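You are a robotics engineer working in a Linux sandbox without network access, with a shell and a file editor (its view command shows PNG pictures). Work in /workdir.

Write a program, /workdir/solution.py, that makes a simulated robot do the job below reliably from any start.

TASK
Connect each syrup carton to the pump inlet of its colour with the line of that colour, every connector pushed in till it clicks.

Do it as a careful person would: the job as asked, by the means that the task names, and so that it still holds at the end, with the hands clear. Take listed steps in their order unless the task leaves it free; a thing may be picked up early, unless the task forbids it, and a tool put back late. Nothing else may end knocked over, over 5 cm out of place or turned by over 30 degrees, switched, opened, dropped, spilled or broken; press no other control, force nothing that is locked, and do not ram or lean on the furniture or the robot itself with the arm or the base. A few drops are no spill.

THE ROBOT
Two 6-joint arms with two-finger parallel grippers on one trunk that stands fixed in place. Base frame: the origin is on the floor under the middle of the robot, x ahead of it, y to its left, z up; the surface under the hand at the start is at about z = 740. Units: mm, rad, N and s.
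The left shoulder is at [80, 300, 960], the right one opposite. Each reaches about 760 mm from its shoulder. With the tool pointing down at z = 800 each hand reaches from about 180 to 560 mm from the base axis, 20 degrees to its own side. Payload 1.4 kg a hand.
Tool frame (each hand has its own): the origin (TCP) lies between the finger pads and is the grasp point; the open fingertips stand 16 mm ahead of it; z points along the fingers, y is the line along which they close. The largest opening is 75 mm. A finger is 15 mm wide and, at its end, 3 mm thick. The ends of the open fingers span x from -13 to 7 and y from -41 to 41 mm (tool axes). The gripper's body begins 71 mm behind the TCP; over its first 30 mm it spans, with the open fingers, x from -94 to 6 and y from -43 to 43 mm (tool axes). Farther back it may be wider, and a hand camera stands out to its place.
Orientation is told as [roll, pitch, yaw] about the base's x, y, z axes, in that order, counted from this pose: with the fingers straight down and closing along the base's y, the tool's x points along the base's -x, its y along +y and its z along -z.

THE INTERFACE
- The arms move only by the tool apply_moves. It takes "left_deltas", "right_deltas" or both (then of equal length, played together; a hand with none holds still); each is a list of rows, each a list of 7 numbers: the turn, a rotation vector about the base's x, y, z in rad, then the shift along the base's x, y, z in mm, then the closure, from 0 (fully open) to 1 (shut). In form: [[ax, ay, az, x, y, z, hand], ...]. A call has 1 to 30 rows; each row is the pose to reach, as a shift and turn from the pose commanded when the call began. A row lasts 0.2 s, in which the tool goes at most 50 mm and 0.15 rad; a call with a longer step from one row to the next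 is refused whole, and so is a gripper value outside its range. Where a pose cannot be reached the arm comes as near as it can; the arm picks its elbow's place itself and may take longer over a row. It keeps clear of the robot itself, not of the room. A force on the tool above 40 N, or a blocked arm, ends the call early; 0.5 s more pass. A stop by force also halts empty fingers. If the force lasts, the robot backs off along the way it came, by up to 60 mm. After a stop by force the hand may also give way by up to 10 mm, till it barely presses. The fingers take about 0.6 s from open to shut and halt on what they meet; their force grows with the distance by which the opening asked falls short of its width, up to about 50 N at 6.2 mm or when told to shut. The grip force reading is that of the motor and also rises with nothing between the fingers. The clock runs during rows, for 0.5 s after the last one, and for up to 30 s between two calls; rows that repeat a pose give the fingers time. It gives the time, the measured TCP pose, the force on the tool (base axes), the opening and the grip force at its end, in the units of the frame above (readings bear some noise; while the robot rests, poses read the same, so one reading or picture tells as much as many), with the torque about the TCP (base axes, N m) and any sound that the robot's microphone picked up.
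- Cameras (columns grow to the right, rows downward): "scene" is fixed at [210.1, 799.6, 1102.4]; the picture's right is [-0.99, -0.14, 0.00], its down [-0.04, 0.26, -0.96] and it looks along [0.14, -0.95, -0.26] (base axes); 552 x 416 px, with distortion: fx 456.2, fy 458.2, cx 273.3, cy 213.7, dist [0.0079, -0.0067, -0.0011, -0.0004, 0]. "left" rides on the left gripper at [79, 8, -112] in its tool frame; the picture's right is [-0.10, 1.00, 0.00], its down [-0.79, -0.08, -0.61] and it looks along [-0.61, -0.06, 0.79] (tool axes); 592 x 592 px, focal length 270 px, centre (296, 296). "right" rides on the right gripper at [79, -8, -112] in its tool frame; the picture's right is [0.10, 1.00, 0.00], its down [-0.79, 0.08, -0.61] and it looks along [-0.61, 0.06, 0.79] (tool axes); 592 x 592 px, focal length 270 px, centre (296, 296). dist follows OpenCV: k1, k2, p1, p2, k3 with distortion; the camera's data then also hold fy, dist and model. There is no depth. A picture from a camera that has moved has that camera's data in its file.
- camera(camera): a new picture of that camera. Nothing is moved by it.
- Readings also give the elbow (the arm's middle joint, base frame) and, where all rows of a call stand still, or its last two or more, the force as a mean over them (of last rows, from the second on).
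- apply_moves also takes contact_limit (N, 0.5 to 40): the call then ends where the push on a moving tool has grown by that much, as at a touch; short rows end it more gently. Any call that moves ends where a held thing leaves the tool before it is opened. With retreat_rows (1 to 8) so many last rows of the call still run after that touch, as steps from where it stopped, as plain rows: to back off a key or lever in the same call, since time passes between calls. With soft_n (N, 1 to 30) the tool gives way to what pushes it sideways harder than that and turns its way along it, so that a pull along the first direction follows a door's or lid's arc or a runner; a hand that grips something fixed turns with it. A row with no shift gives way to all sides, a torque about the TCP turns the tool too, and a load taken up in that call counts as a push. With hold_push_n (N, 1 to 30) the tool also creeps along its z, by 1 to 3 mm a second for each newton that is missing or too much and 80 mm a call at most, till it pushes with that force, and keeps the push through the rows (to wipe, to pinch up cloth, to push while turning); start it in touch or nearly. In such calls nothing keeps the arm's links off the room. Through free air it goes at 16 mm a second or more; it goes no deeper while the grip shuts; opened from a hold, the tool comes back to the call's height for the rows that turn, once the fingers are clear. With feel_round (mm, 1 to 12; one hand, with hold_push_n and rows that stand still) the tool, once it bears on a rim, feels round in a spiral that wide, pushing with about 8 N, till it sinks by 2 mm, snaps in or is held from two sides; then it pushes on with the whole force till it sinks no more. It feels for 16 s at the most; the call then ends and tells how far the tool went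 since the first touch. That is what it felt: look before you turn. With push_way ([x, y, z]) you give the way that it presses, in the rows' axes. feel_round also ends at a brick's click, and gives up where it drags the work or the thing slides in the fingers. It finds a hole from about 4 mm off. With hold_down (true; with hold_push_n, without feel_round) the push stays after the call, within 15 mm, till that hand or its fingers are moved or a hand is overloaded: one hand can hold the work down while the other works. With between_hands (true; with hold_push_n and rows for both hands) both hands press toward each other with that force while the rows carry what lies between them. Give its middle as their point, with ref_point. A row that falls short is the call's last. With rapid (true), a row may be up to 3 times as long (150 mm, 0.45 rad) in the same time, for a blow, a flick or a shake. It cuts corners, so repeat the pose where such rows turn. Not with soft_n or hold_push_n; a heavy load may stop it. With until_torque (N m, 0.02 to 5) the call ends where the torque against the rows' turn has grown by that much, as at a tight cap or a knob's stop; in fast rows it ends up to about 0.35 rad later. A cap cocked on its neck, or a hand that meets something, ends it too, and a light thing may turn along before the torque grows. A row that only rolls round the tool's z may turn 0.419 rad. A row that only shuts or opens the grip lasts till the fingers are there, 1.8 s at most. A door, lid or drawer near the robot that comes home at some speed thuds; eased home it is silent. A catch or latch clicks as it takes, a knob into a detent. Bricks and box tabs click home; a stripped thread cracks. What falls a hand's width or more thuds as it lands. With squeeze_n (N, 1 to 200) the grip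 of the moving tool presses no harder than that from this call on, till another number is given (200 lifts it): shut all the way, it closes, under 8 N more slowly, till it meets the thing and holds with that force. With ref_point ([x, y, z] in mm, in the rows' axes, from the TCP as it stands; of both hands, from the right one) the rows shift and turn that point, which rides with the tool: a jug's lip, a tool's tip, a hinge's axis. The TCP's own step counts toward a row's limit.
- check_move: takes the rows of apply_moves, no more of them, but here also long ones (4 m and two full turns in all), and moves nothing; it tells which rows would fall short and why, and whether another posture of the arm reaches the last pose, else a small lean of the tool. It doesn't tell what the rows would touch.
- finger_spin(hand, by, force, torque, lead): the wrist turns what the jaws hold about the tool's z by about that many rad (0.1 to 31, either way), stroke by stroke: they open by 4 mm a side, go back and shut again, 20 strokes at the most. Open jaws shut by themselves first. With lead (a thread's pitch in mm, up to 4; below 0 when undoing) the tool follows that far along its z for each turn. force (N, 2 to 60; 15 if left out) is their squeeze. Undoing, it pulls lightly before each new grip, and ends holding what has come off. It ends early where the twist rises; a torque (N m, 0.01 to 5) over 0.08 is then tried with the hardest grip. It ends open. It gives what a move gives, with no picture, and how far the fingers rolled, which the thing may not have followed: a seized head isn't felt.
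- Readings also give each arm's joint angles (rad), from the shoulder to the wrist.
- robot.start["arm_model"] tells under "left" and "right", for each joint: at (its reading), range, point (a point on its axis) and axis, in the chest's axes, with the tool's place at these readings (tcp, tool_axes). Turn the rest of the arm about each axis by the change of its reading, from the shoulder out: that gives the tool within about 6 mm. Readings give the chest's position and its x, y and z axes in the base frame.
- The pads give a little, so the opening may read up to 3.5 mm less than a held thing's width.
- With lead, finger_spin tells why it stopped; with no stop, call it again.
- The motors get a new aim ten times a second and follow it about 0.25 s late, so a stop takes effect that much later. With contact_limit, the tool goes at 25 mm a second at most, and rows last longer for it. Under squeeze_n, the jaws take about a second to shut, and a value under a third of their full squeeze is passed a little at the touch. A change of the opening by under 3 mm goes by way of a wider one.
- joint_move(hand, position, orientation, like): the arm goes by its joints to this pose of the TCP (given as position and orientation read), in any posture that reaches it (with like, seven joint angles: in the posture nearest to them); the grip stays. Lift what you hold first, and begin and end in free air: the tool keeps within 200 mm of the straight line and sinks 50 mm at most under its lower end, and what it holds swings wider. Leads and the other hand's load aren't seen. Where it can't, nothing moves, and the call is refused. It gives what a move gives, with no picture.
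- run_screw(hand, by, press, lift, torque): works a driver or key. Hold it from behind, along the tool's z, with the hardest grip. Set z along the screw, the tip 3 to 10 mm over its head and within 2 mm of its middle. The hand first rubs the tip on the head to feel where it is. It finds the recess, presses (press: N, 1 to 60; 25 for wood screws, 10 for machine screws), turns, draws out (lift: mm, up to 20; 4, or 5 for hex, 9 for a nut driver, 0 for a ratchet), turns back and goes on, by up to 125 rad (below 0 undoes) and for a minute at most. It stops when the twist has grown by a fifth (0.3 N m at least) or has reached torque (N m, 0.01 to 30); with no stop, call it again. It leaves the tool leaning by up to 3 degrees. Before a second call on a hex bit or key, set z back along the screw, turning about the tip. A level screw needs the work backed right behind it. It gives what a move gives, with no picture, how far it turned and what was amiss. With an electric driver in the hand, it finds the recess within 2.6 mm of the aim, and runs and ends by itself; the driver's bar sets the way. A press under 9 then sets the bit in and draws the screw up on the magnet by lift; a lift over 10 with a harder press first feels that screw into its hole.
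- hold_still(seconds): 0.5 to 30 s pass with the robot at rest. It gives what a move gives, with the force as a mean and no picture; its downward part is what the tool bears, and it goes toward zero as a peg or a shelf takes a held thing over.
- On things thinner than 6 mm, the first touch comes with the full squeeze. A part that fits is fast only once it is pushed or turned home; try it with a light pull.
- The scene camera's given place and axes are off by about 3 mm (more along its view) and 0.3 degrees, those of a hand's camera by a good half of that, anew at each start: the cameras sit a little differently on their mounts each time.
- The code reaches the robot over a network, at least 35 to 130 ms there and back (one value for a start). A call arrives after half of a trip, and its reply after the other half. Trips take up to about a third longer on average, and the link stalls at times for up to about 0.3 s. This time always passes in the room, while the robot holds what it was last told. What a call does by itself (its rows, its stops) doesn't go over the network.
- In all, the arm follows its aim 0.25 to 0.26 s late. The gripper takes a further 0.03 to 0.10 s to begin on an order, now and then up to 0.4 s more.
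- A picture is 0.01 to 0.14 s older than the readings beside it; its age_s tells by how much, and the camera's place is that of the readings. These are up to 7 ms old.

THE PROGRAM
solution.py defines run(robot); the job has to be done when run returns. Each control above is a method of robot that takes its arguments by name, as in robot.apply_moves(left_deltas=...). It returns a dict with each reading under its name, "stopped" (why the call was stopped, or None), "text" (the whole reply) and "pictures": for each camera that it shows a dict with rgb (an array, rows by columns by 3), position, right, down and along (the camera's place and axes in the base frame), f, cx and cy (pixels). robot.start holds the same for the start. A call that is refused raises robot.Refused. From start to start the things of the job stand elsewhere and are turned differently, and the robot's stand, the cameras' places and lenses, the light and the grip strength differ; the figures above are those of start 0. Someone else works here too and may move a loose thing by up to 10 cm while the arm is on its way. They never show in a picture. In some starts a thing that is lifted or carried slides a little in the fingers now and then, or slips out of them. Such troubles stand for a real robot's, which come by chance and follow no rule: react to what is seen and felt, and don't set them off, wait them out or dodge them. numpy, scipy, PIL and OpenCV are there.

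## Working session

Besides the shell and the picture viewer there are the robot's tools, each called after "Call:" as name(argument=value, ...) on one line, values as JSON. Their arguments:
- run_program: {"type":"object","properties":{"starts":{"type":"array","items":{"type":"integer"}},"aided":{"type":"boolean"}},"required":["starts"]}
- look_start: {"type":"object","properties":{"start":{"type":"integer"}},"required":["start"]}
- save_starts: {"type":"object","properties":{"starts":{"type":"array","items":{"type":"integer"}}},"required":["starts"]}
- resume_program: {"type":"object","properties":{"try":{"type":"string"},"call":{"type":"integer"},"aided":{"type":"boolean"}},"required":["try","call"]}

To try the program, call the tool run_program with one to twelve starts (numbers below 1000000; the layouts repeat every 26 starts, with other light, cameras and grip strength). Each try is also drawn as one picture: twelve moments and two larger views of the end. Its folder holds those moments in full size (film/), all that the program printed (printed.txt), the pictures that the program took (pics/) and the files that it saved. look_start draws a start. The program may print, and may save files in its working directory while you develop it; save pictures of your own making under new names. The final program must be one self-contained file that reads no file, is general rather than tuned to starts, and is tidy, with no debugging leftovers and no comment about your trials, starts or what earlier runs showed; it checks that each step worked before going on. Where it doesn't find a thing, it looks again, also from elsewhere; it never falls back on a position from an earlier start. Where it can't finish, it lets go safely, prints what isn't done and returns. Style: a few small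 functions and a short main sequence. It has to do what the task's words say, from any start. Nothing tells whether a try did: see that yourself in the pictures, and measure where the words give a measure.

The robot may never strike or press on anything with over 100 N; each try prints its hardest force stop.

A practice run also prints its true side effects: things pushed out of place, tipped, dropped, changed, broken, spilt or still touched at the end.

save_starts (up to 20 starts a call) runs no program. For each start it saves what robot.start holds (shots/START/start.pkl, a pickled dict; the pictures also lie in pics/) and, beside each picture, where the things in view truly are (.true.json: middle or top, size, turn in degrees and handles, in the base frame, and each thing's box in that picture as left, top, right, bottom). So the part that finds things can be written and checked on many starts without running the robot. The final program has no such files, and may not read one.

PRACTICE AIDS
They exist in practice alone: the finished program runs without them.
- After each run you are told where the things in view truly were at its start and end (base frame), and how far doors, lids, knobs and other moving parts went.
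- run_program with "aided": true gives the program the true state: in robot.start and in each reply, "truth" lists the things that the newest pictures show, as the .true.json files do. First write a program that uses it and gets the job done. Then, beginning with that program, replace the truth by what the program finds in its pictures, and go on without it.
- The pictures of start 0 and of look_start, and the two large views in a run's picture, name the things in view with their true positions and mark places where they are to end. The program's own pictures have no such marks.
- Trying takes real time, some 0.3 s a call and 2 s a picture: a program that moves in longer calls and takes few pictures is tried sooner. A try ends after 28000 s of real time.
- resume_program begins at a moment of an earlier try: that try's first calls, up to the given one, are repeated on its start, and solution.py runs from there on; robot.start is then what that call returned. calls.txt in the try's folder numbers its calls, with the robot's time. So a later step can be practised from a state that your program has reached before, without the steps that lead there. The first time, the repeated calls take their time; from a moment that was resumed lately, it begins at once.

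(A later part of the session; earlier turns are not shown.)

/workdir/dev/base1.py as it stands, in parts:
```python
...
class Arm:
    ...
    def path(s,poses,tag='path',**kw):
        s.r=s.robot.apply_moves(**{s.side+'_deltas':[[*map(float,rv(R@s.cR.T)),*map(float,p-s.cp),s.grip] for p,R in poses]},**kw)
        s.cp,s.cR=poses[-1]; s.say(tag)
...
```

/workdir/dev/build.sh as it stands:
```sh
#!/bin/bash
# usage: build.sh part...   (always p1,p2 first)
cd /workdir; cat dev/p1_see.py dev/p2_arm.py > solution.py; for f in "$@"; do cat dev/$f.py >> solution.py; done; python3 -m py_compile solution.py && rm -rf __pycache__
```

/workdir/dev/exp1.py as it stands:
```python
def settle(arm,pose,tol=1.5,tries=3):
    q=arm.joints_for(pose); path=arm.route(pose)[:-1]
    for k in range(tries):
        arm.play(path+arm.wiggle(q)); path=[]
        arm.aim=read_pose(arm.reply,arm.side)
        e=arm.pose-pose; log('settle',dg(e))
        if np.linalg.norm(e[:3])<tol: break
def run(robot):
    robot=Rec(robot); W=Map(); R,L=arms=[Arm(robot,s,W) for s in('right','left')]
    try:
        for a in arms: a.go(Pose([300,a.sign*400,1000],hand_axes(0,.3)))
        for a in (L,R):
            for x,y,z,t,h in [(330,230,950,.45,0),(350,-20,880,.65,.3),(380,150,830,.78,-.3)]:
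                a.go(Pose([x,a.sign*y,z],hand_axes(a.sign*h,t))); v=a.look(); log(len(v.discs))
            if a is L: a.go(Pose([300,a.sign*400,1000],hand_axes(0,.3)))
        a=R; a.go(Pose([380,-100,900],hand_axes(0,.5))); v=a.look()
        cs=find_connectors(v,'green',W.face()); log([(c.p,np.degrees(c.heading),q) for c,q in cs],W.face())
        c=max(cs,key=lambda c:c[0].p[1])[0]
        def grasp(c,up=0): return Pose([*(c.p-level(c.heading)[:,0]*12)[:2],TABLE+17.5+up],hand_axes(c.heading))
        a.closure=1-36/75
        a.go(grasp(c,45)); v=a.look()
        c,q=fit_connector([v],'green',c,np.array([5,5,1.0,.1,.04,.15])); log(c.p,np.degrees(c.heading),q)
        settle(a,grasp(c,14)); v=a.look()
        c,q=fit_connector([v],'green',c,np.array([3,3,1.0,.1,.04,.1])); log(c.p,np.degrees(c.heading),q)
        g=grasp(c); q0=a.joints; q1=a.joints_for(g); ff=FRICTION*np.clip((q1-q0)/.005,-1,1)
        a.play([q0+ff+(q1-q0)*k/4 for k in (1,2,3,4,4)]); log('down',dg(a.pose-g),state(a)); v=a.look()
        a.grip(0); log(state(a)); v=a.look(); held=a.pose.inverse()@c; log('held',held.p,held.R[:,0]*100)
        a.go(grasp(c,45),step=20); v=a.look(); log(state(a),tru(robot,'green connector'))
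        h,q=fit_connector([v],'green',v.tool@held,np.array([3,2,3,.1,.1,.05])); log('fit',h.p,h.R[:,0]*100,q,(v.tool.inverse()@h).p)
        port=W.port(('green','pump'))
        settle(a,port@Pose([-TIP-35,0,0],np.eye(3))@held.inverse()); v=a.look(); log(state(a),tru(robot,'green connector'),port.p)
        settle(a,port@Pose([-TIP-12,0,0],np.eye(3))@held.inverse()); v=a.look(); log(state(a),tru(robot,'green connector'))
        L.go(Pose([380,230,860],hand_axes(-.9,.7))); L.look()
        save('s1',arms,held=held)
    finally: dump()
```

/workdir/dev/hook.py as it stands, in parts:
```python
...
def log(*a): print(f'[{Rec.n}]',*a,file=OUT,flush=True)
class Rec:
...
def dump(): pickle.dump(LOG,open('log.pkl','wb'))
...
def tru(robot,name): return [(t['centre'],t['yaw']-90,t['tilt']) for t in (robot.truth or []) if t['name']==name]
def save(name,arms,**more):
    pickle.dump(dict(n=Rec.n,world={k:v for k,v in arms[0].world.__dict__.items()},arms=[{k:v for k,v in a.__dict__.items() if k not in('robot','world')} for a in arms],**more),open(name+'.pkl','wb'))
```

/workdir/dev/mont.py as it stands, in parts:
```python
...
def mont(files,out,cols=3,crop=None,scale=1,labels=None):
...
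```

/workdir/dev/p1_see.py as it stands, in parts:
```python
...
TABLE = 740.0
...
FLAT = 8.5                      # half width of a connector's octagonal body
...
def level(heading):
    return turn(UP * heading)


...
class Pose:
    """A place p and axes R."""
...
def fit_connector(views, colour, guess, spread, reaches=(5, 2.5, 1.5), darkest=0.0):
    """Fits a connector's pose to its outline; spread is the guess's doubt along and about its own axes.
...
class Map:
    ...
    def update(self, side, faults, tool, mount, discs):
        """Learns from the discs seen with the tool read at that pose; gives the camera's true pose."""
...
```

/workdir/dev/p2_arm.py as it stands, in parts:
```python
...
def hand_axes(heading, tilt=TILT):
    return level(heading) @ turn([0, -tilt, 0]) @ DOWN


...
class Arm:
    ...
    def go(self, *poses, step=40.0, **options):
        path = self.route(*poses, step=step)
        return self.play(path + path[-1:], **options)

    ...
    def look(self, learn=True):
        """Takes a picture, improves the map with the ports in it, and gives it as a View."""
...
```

Call:
run_program(starts=[0], aided=true)

```text
start 0: the program crashed; ended at 64 s after 38 calls; force stops 0; side effects: green line a is still touched; picture: runs/005_start0/film.png
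truly, at the start (base frame, mm): red syrup line middle [322.0, 296.0, 744.0]; red connector middle [432.0, 268.0, 748.0], turned 54.0 degrees; red connector middle [382.0, 200.0, 748.0], turned 54.0 degrees; green syrup line middle [308.0, -74.0, 744.0]; green connector middle [421.0, -86.0, 748.0], turned 62.0 degrees; green connector middle [382.0, -161.0, 748.0], turned 62.0 degrees; orange syrup line middle [262.0, 85.0, 744.0]; orange connector middle [365.0, 36.0, 748.0], turned 86.0 degrees; orange connector middle [370.0, 120.0, 748.0], turned 86.0 degrees; yellow syrup line middle [257.0, -291.0, 744.0]; yellow connector middle [357.0, -345.0, 748.0], turned 83.0 degrees; yellow connector middle [367.0, -262.0, 748.0], turned 83.0 degrees; cranberry syrup carton middle [551.0, 278.0, 820.0], turned -91.0 degrees; orange syrup carton middle [552.0, -203.0, 820.0], turned -90.0 degrees; napkin caddy middle [417.0, 482.0, 758.0], turned -90.0 degrees; lime syrup carton middle [552.0, 163.0, 820.0], turned -90.0 degrees
truly, at the end (base frame, mm): red syrup line middle [322.0, 296.0, 744.0]; red connector middle [432.0, 268.0, 748.0], turned 54.0 degrees; red connector middle [382.0, 200.0, 748.0], turned 54.0 degrees; green syrup line middle [331.0, 22.0, 758.0]; green connector middle [448.0, 65.0, 793.0], turned 90.0 degrees; green connector middle [421.0, -62.0, 748.0], turned 69.0 degrees; orange syrup line middle [262.0, 85.0, 744.0]; orange connector middle [365.0, 36.0, 748.0], turned 86.0 degrees; orange connector middle [370.0, 120.0, 748.0], turned 86.0 degrees; yellow syrup line middle [257.0, -291.0, 744.0]; yellow connector middle [357.0, -345.0, 748.0], turned 83.0 degrees; yellow connector middle [367.0, -262.0, 748.0], turned 83.0 degrees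; lime syrup carton middle [552.0, 163.0, 820.0], turned -90.0 degrees; cranberry syrup carton middle [551.0, 278.0, 820.0], turned -91.0 degrees; napkin caddy middle [417.0, 482.0, 758.0], turned -90.0 degrees; orange syrup carton middle [552.0, -203.0, 820.0], turned -90.0 degrees
Traceback (most recent call last):
  File "solution.py", line 630, in run
    save('s1',arms,held=held)
    ~~~~^^^^^^^^^^^^^^^^^^^^^
  File "solution.py", line 596, in save
    pickle.dump(dict(n=Rec.n,world={k:v for k,v in arms[0].world.__dict__.items()},arms=[{k:v for k,v in a.__dict__.items() if k not in('robot','world')} for a in arms],**more),open(name+'.pkl','wb'))
    ~~~~~~~~~~~^^^^^^^^^^^^^^^^^^^^^^^^^^^^^^^^^^^^^^^^^^^^^^^^^^^^^^^^^^^^^^^^^^^^^^^^^^^^^^^^^^^^^^^^^^^^^^^^^^^^^^^^^^^^^^^^^^^^^^^^^^^^^^^^^^^^^^^^^^^^^^^^^^^^^^^^^^^^^^^^^^^^^^^^^^^^^^^^^^^^^^^^^
_pickle.PicklingError: Can't pickle <class '<run_path>.Chain'>: import of module '<run_path>' failed
```

```bash
cd /workdir; cat runs/005_start0/dev.txt; python3 -c "
import sys,glob; sys.path.insert(0,'dev')
from mont import mont
f=sorted(glob.glob('runs/005_start0/pics/*.png'))[-8:]
mont(f,'v/a.png',cols=4,crop=(150,100,450,400),scale=1.6)"
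```

```text
[4] 7
[6] 7
[8] 6
[11] 7
[13] 7
[15] 7
[17] [(array([ 378.9, -156.4,  747.8]), np.float64(-26.802713863850574), np.float64(0.975609756097561)), (array([417.6, -81.6, 748.1]), np.float64(-26.83422033676944), np.float64(0.6285714285714286))] 479.85783598102785
[19] [417.9 -80.  747.3] -27.222741099149033 0.5609756097560976
[20] settle [-2.5 -1.3 -5.6 -0.4  0.7 -0. ]
[21] settle [ 0.6  0.8  2.3  0.3 -0.4  0.2]
[22] settle [-0.6  0.3  0.3 -0.1 -0.1  0.2]
[23] [415.1 -77.9 744.8] -22.659111106343484 0.34285714285714286
[24] down [-0.6 -0.6  0.5 -0.1  0.4 -0.2] t=37 p=[403.5 -73.8 758. ] F=[-0.3  1.3  3.8] op=36.0
[26] t=39 p=[403.4 -73.2 758.2] F=[0.7 1.2 3.4] op=15.6
[27] held [ 0.7  0.1 18.5] [-61.1  -0.2  79.1]
[29] t=40 p=[400.7 -76.7 792.5] F=[ 0.2 -1.7 -5.2] op=15.3 [([418.0, -89.0, 781.0], -23.0, 89), ([382.0, -161.0, 748.0], -27.0, 90)]
[29] fit [414.2 -81.8 780.2] [ 92.5 -33.7 -17.2] 0.5757575757575758 [-1.8  0.8 19.1]
[30] settle [-0.  -1.8  0.3 -0.2  0.3 -0.3]
[31] settle [ 1.4  0.9 -0.3  0.2 -0.2  0.1]
[32] settle [-1.  -0.4 -1.7 -0.3  0.1 -0. ]
[33] t=53 p=[401.1  68.5 798.6] F=[ 0.8 -0.2 -1. ] op=15.3 [([423.0, 63.0, 789.0], 0.0, 97), ([391.0, -127.0, 748.0], -42.0, 90)] [478.4  70.5 790. ]
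[34] settle [-0.5  1.5  3.2  0.3  0.1  0.1]
[35] settle [ 0.7 -0.9 -0.5 -0.1 -0.2 -0.1]
[36] t=61 p=[425.9  69.8 801.3] F=[-0.5 -1.3  0.3] op=15.3 [([448.0, 65.0, 793.0], 0.0, 97), ([416.0, -72.0, 748.0], -25.0, 90)]
```

View /workdir/v/a.png

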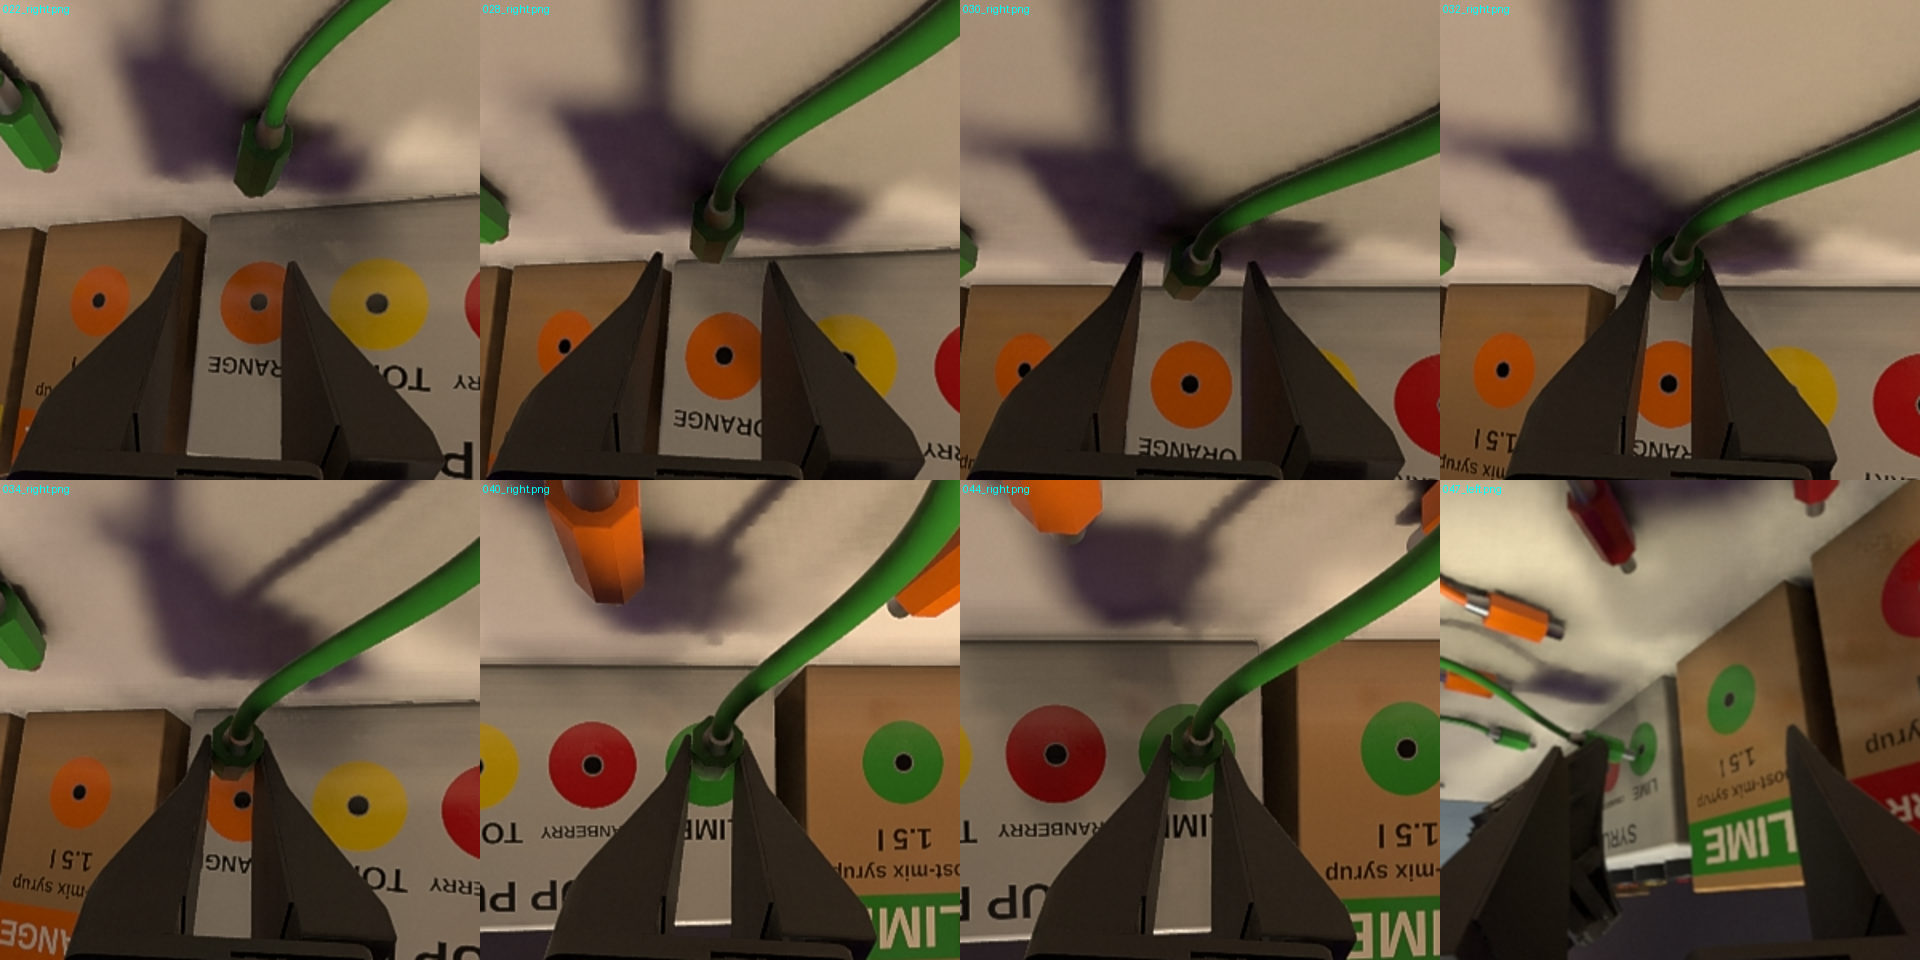

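```bash
cd /workdir; python3 - <<'E'
s=open('dev/hook.py').read()
s=s[:s.index('def save(')]+'''def _mod():
    import sys,types; m=types.ModuleType(Pose.__module__); m.__dict__.update(globals()); sys.modules[Pose.__module__]=m
def save(name,arms,**more):
    _mod(); rb=arms[0].robot
    for a in arms: a.robot=None; a.reply={k:v for k,v in a.reply.items() if k!='pictures'}
    pickle.dump(dict(n=Rec.n,arms=arms,**more),open(name+'.pkl','wb')); log('saved',name)
    for a in arms: a.robot=rb
def load(path,robot):
    _mod(); d=pickle.load(open(path,'rb'))
    for a in d['arms']: a.robot=robot
    return d
'''
open('dev/hook.py','w').write(s)
s=open('dev/exp1.py').read()
s=s.replace("""        settle(a,grasp(c,14)); v=a.look()
        c,q=fit_connector([v],'green',c,np.array([3,3,1.0,.1,.04,.1])); log(c.p,np.degrees(c.heading),q)
""","""        c=Pose([*c.p[:2],TABLE+FLAT],level(c.heading)); settle(a,grasp(c,14))
""")
s=s.replace("        L.go(Pose([380,230,860],hand_axes(-.9,.7))); L.look()","        L.go(Pose([390,200,850],hand_axes(-1.1,.6))); L.look()")
open('dev/exp1.py','w').write(s)
E
dev/build.sh hook exp1
```

```text
(no output)
```

Call:
run_program(starts=[0], aided=true)

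```text
start 0: the program ran to its end; ended at 56 s after 35 calls; force stops 0; side effects: green line a is still touched; picture: runs/006_start0/film.png
truly, at the start (base frame, mm): red syrup line middle [322.0, 296.0, 744.0]; red connector middle [432.0, 268.0, 748.0], turned 54.0 degrees; red connector middle [382.0, 200.0, 748.0], turned 54.0 degrees; green syrup line middle [308.0, -74.0, 744.0]; green connector middle [421.0, -86.0, 748.0], turned 62.0 degrees; green connector middle [382.0, -161.0, 748.0], turned 62.0 degrees; orange syrup line middle [262.0, 85.0, 744.0]; orange connector middle [365.0, 36.0, 748.0], turned 86.0 degrees; orange connector middle [370.0, 120.0, 748.0], turned 86.0 degrees; yellow syrup line middle [257.0, -291.0, 744.0]; yellow connector middle [357.0, -345.0, 748.0], turned 83.0 degrees; yellow connector middle [367.0, -262.0, 748.0], turned 83.0 degrees; cranberry syrup carton middle [551.0, 278.0, 820.0], turned -91.0 degrees; orange syrup carton middle [552.0, -203.0, 820.0], turned -90.0 degrees; napkin caddy middle [417.0, 482.0, 758.0], turned -90.0 degrees; lime syrup carton middle [552.0, 163.0, 820.0], turned -90.0 degrees
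truly, at the end (base frame, mm): red syrup line middle [322.0, 296.0, 744.0]; red connector middle [432.0, 268.0, 748.0], turned 54.0 degrees; red connector middle [382.0, 200.0, 748.0], turned 54.0 degrees; green syrup line middle [326.0, 31.0, 759.0]; green connector middle [445.0, 72.0, 790.0], turned 92.0 degrees; green connector middle [417.0, -44.0, 749.0], turned 74.0 degrees; orange syrup line middle [262.0, 85.0, 744.0]; orange connector middle [365.0, 36.0, 748.0], turned 86.0 degrees; orange connector middle [370.0, 120.0, 748.0], turned 86.0 degrees; yellow syrup line middle [257.0, -291.0, 744.0]; yellow connector middle [357.0, -345.0, 748.0], turned 83.0 degrees; yellow connector middle [367.0, -262.0, 748.0], turned 83.0 degrees; lime syrup carton middle [552.0, 163.0, 820.0], turned -90.0 degrees; cranberry syrup carton middle [551.0, 278.0, 820.0], turned -91.0 degrees; napkin caddy middle [417.0, 482.0, 758.0], turned -90.0 degrees; orange syrup carton middle [552.0, -203.0, 820.0], turned -90.0 degrees
```

```bash
cd /workdir; d=$(ls -d runs/* | tail -1); echo $d; tail -n +7 $d/dev.txt; tail -2 $d/calls.txt; python3 -c "
import sys,glob; sys.path.insert(0,'dev')
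from mont import mont
f=sorted(glob.glob('$d/pics/*.png'))[-3:]
mont(f,'v/a.png',cols=3,crop=(150,150,450,400),scale=2)"
```

```text
runs/006_start0
[17] [(array([ 379.2, -156.5,  747.8]), np.float64(-26.996613348503683), np.float64(0.9512195121951219)), (array([418. , -81.7, 748. ]), np.float64(-26.70384772653011), np.float64(0.6857142857142857))] 480.297768030001
[19] [417.4 -79.9 747.8] -27.565598169344625 0.5238095238095238
[20] settle [-2.  -1.2 -5.6 -0.6  0.5 -0. ]
[21] settle [-0.4 -0.3  1.2  0.1 -0.1  0.2]
[22] down [ 2.5  3.4  4.1  0.9 -0.8 -0.1] t=33 p=[409.2 -70.9 761.6] F=[-2.2 -2.6  2.9] op=36.0
[24] t=35 p=[409.3 -69.7 762.1] F=[-2.4 -2.8  3.7] op=15.6
[25] held [ 1.3 -5.7 18.2] [-70.2   0.1  71.3]
[27] t=36 p=[403.5 -76.9 794.6] F=[ 0.   0.6 -3.4] op=15.6 [([418.0, -88.0, 779.0], -24.0, 89), ([382.0, -161.0, 748.0], -28.0, 90)]
[27] fit [410.9 -87.3 780.9] [ 88.7 -46.1  -1.3] 0.0 [ 1.3 -5.7 18.2]
[28] settle [ 1.4 -1.3  1.4  0.2  0.1 -0.1]
[29] settle [-0.6 -0.2 -0.3 -0.1 -0.1 -0.2]
[30] t=45 p=[403.2  75.2 801.6] F=[ 0.  -1.4 -0.5] op=15.3 [([421.0, 69.0, 786.0], 2.0, 90), ([391.0, -105.0, 748.0], -35.0, 90)] [477.7  70.8 790. ]
[31] settle [-0.9  3.6  2.5  0.3 -0.1  0.3]
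[32] settle [ 0.1  0.1  0.9  0.1  0.  -0. ]
[33] t=53 p=[426.6  77.5 804.8] F=[-1.8 -1.6 -0.3] op=15.3 [([445.0, 72.0, 790.0], 2.0, 90), ([417.0, -44.0, 749.0], -16.0, 90)]
[34]   >> apply_moves None ['left hand out of reach, approached as far as the arm can: row 10 (row 10: the arm would meet the other arm; short by 24.0 mm and 0.105 rad)']
[35] saved s1
34 55.9 s apply_moves
35 56.0 s camera
```

View /workdir/v/a.png

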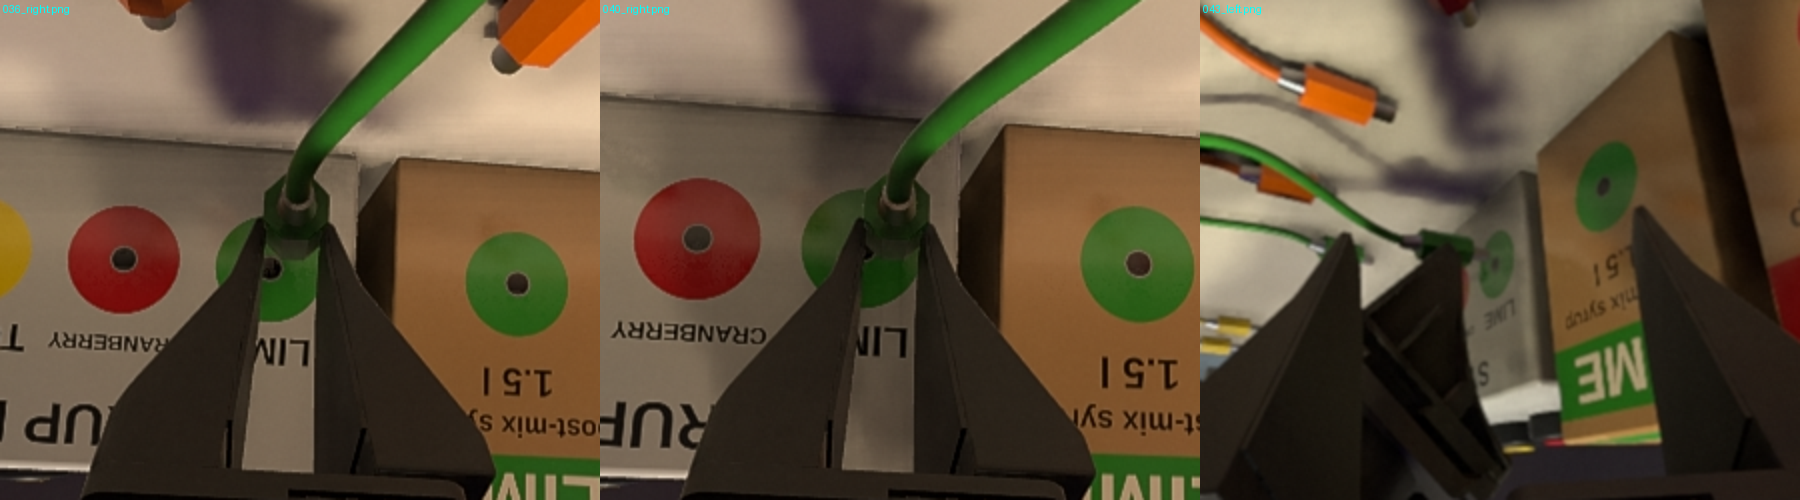

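```bash
cd /workdir; ls dev runs; wc -l dev/*.py
```

```text
dev:
ba0.py
base0.py
base1.py
build.sh
data.py
exp1.py
hook.py
kin.py
mont.py
p1_see.py
p2_arm.py
t1.py
t2.py
t3.py
t4.py
t5.py
t6.py
vis0.py
vis1.py

runs:
003_start0
004_start0
004_start13
004_start19
004_start20
004_start3
004_start9
005_start0
006_start0
   38 dev/ba0.py
   38 dev/base0.py
   62 dev/base1.py
   12 dev/data.py
   34 dev/exp1.py
   36 dev/hook.py
   22 dev/kin.py
   24 dev/mont.py
  465 dev/p1_see.py
  104 dev/p2_arm.py
   13 dev/t1.py
   22 dev/t2.py
   23 dev/t3.py
   42 dev/t4.py
   25 dev/t5.py
   25 dev/t6.py
   34 dev/vis0.py
   78 dev/vis1.py
 1097 total
```

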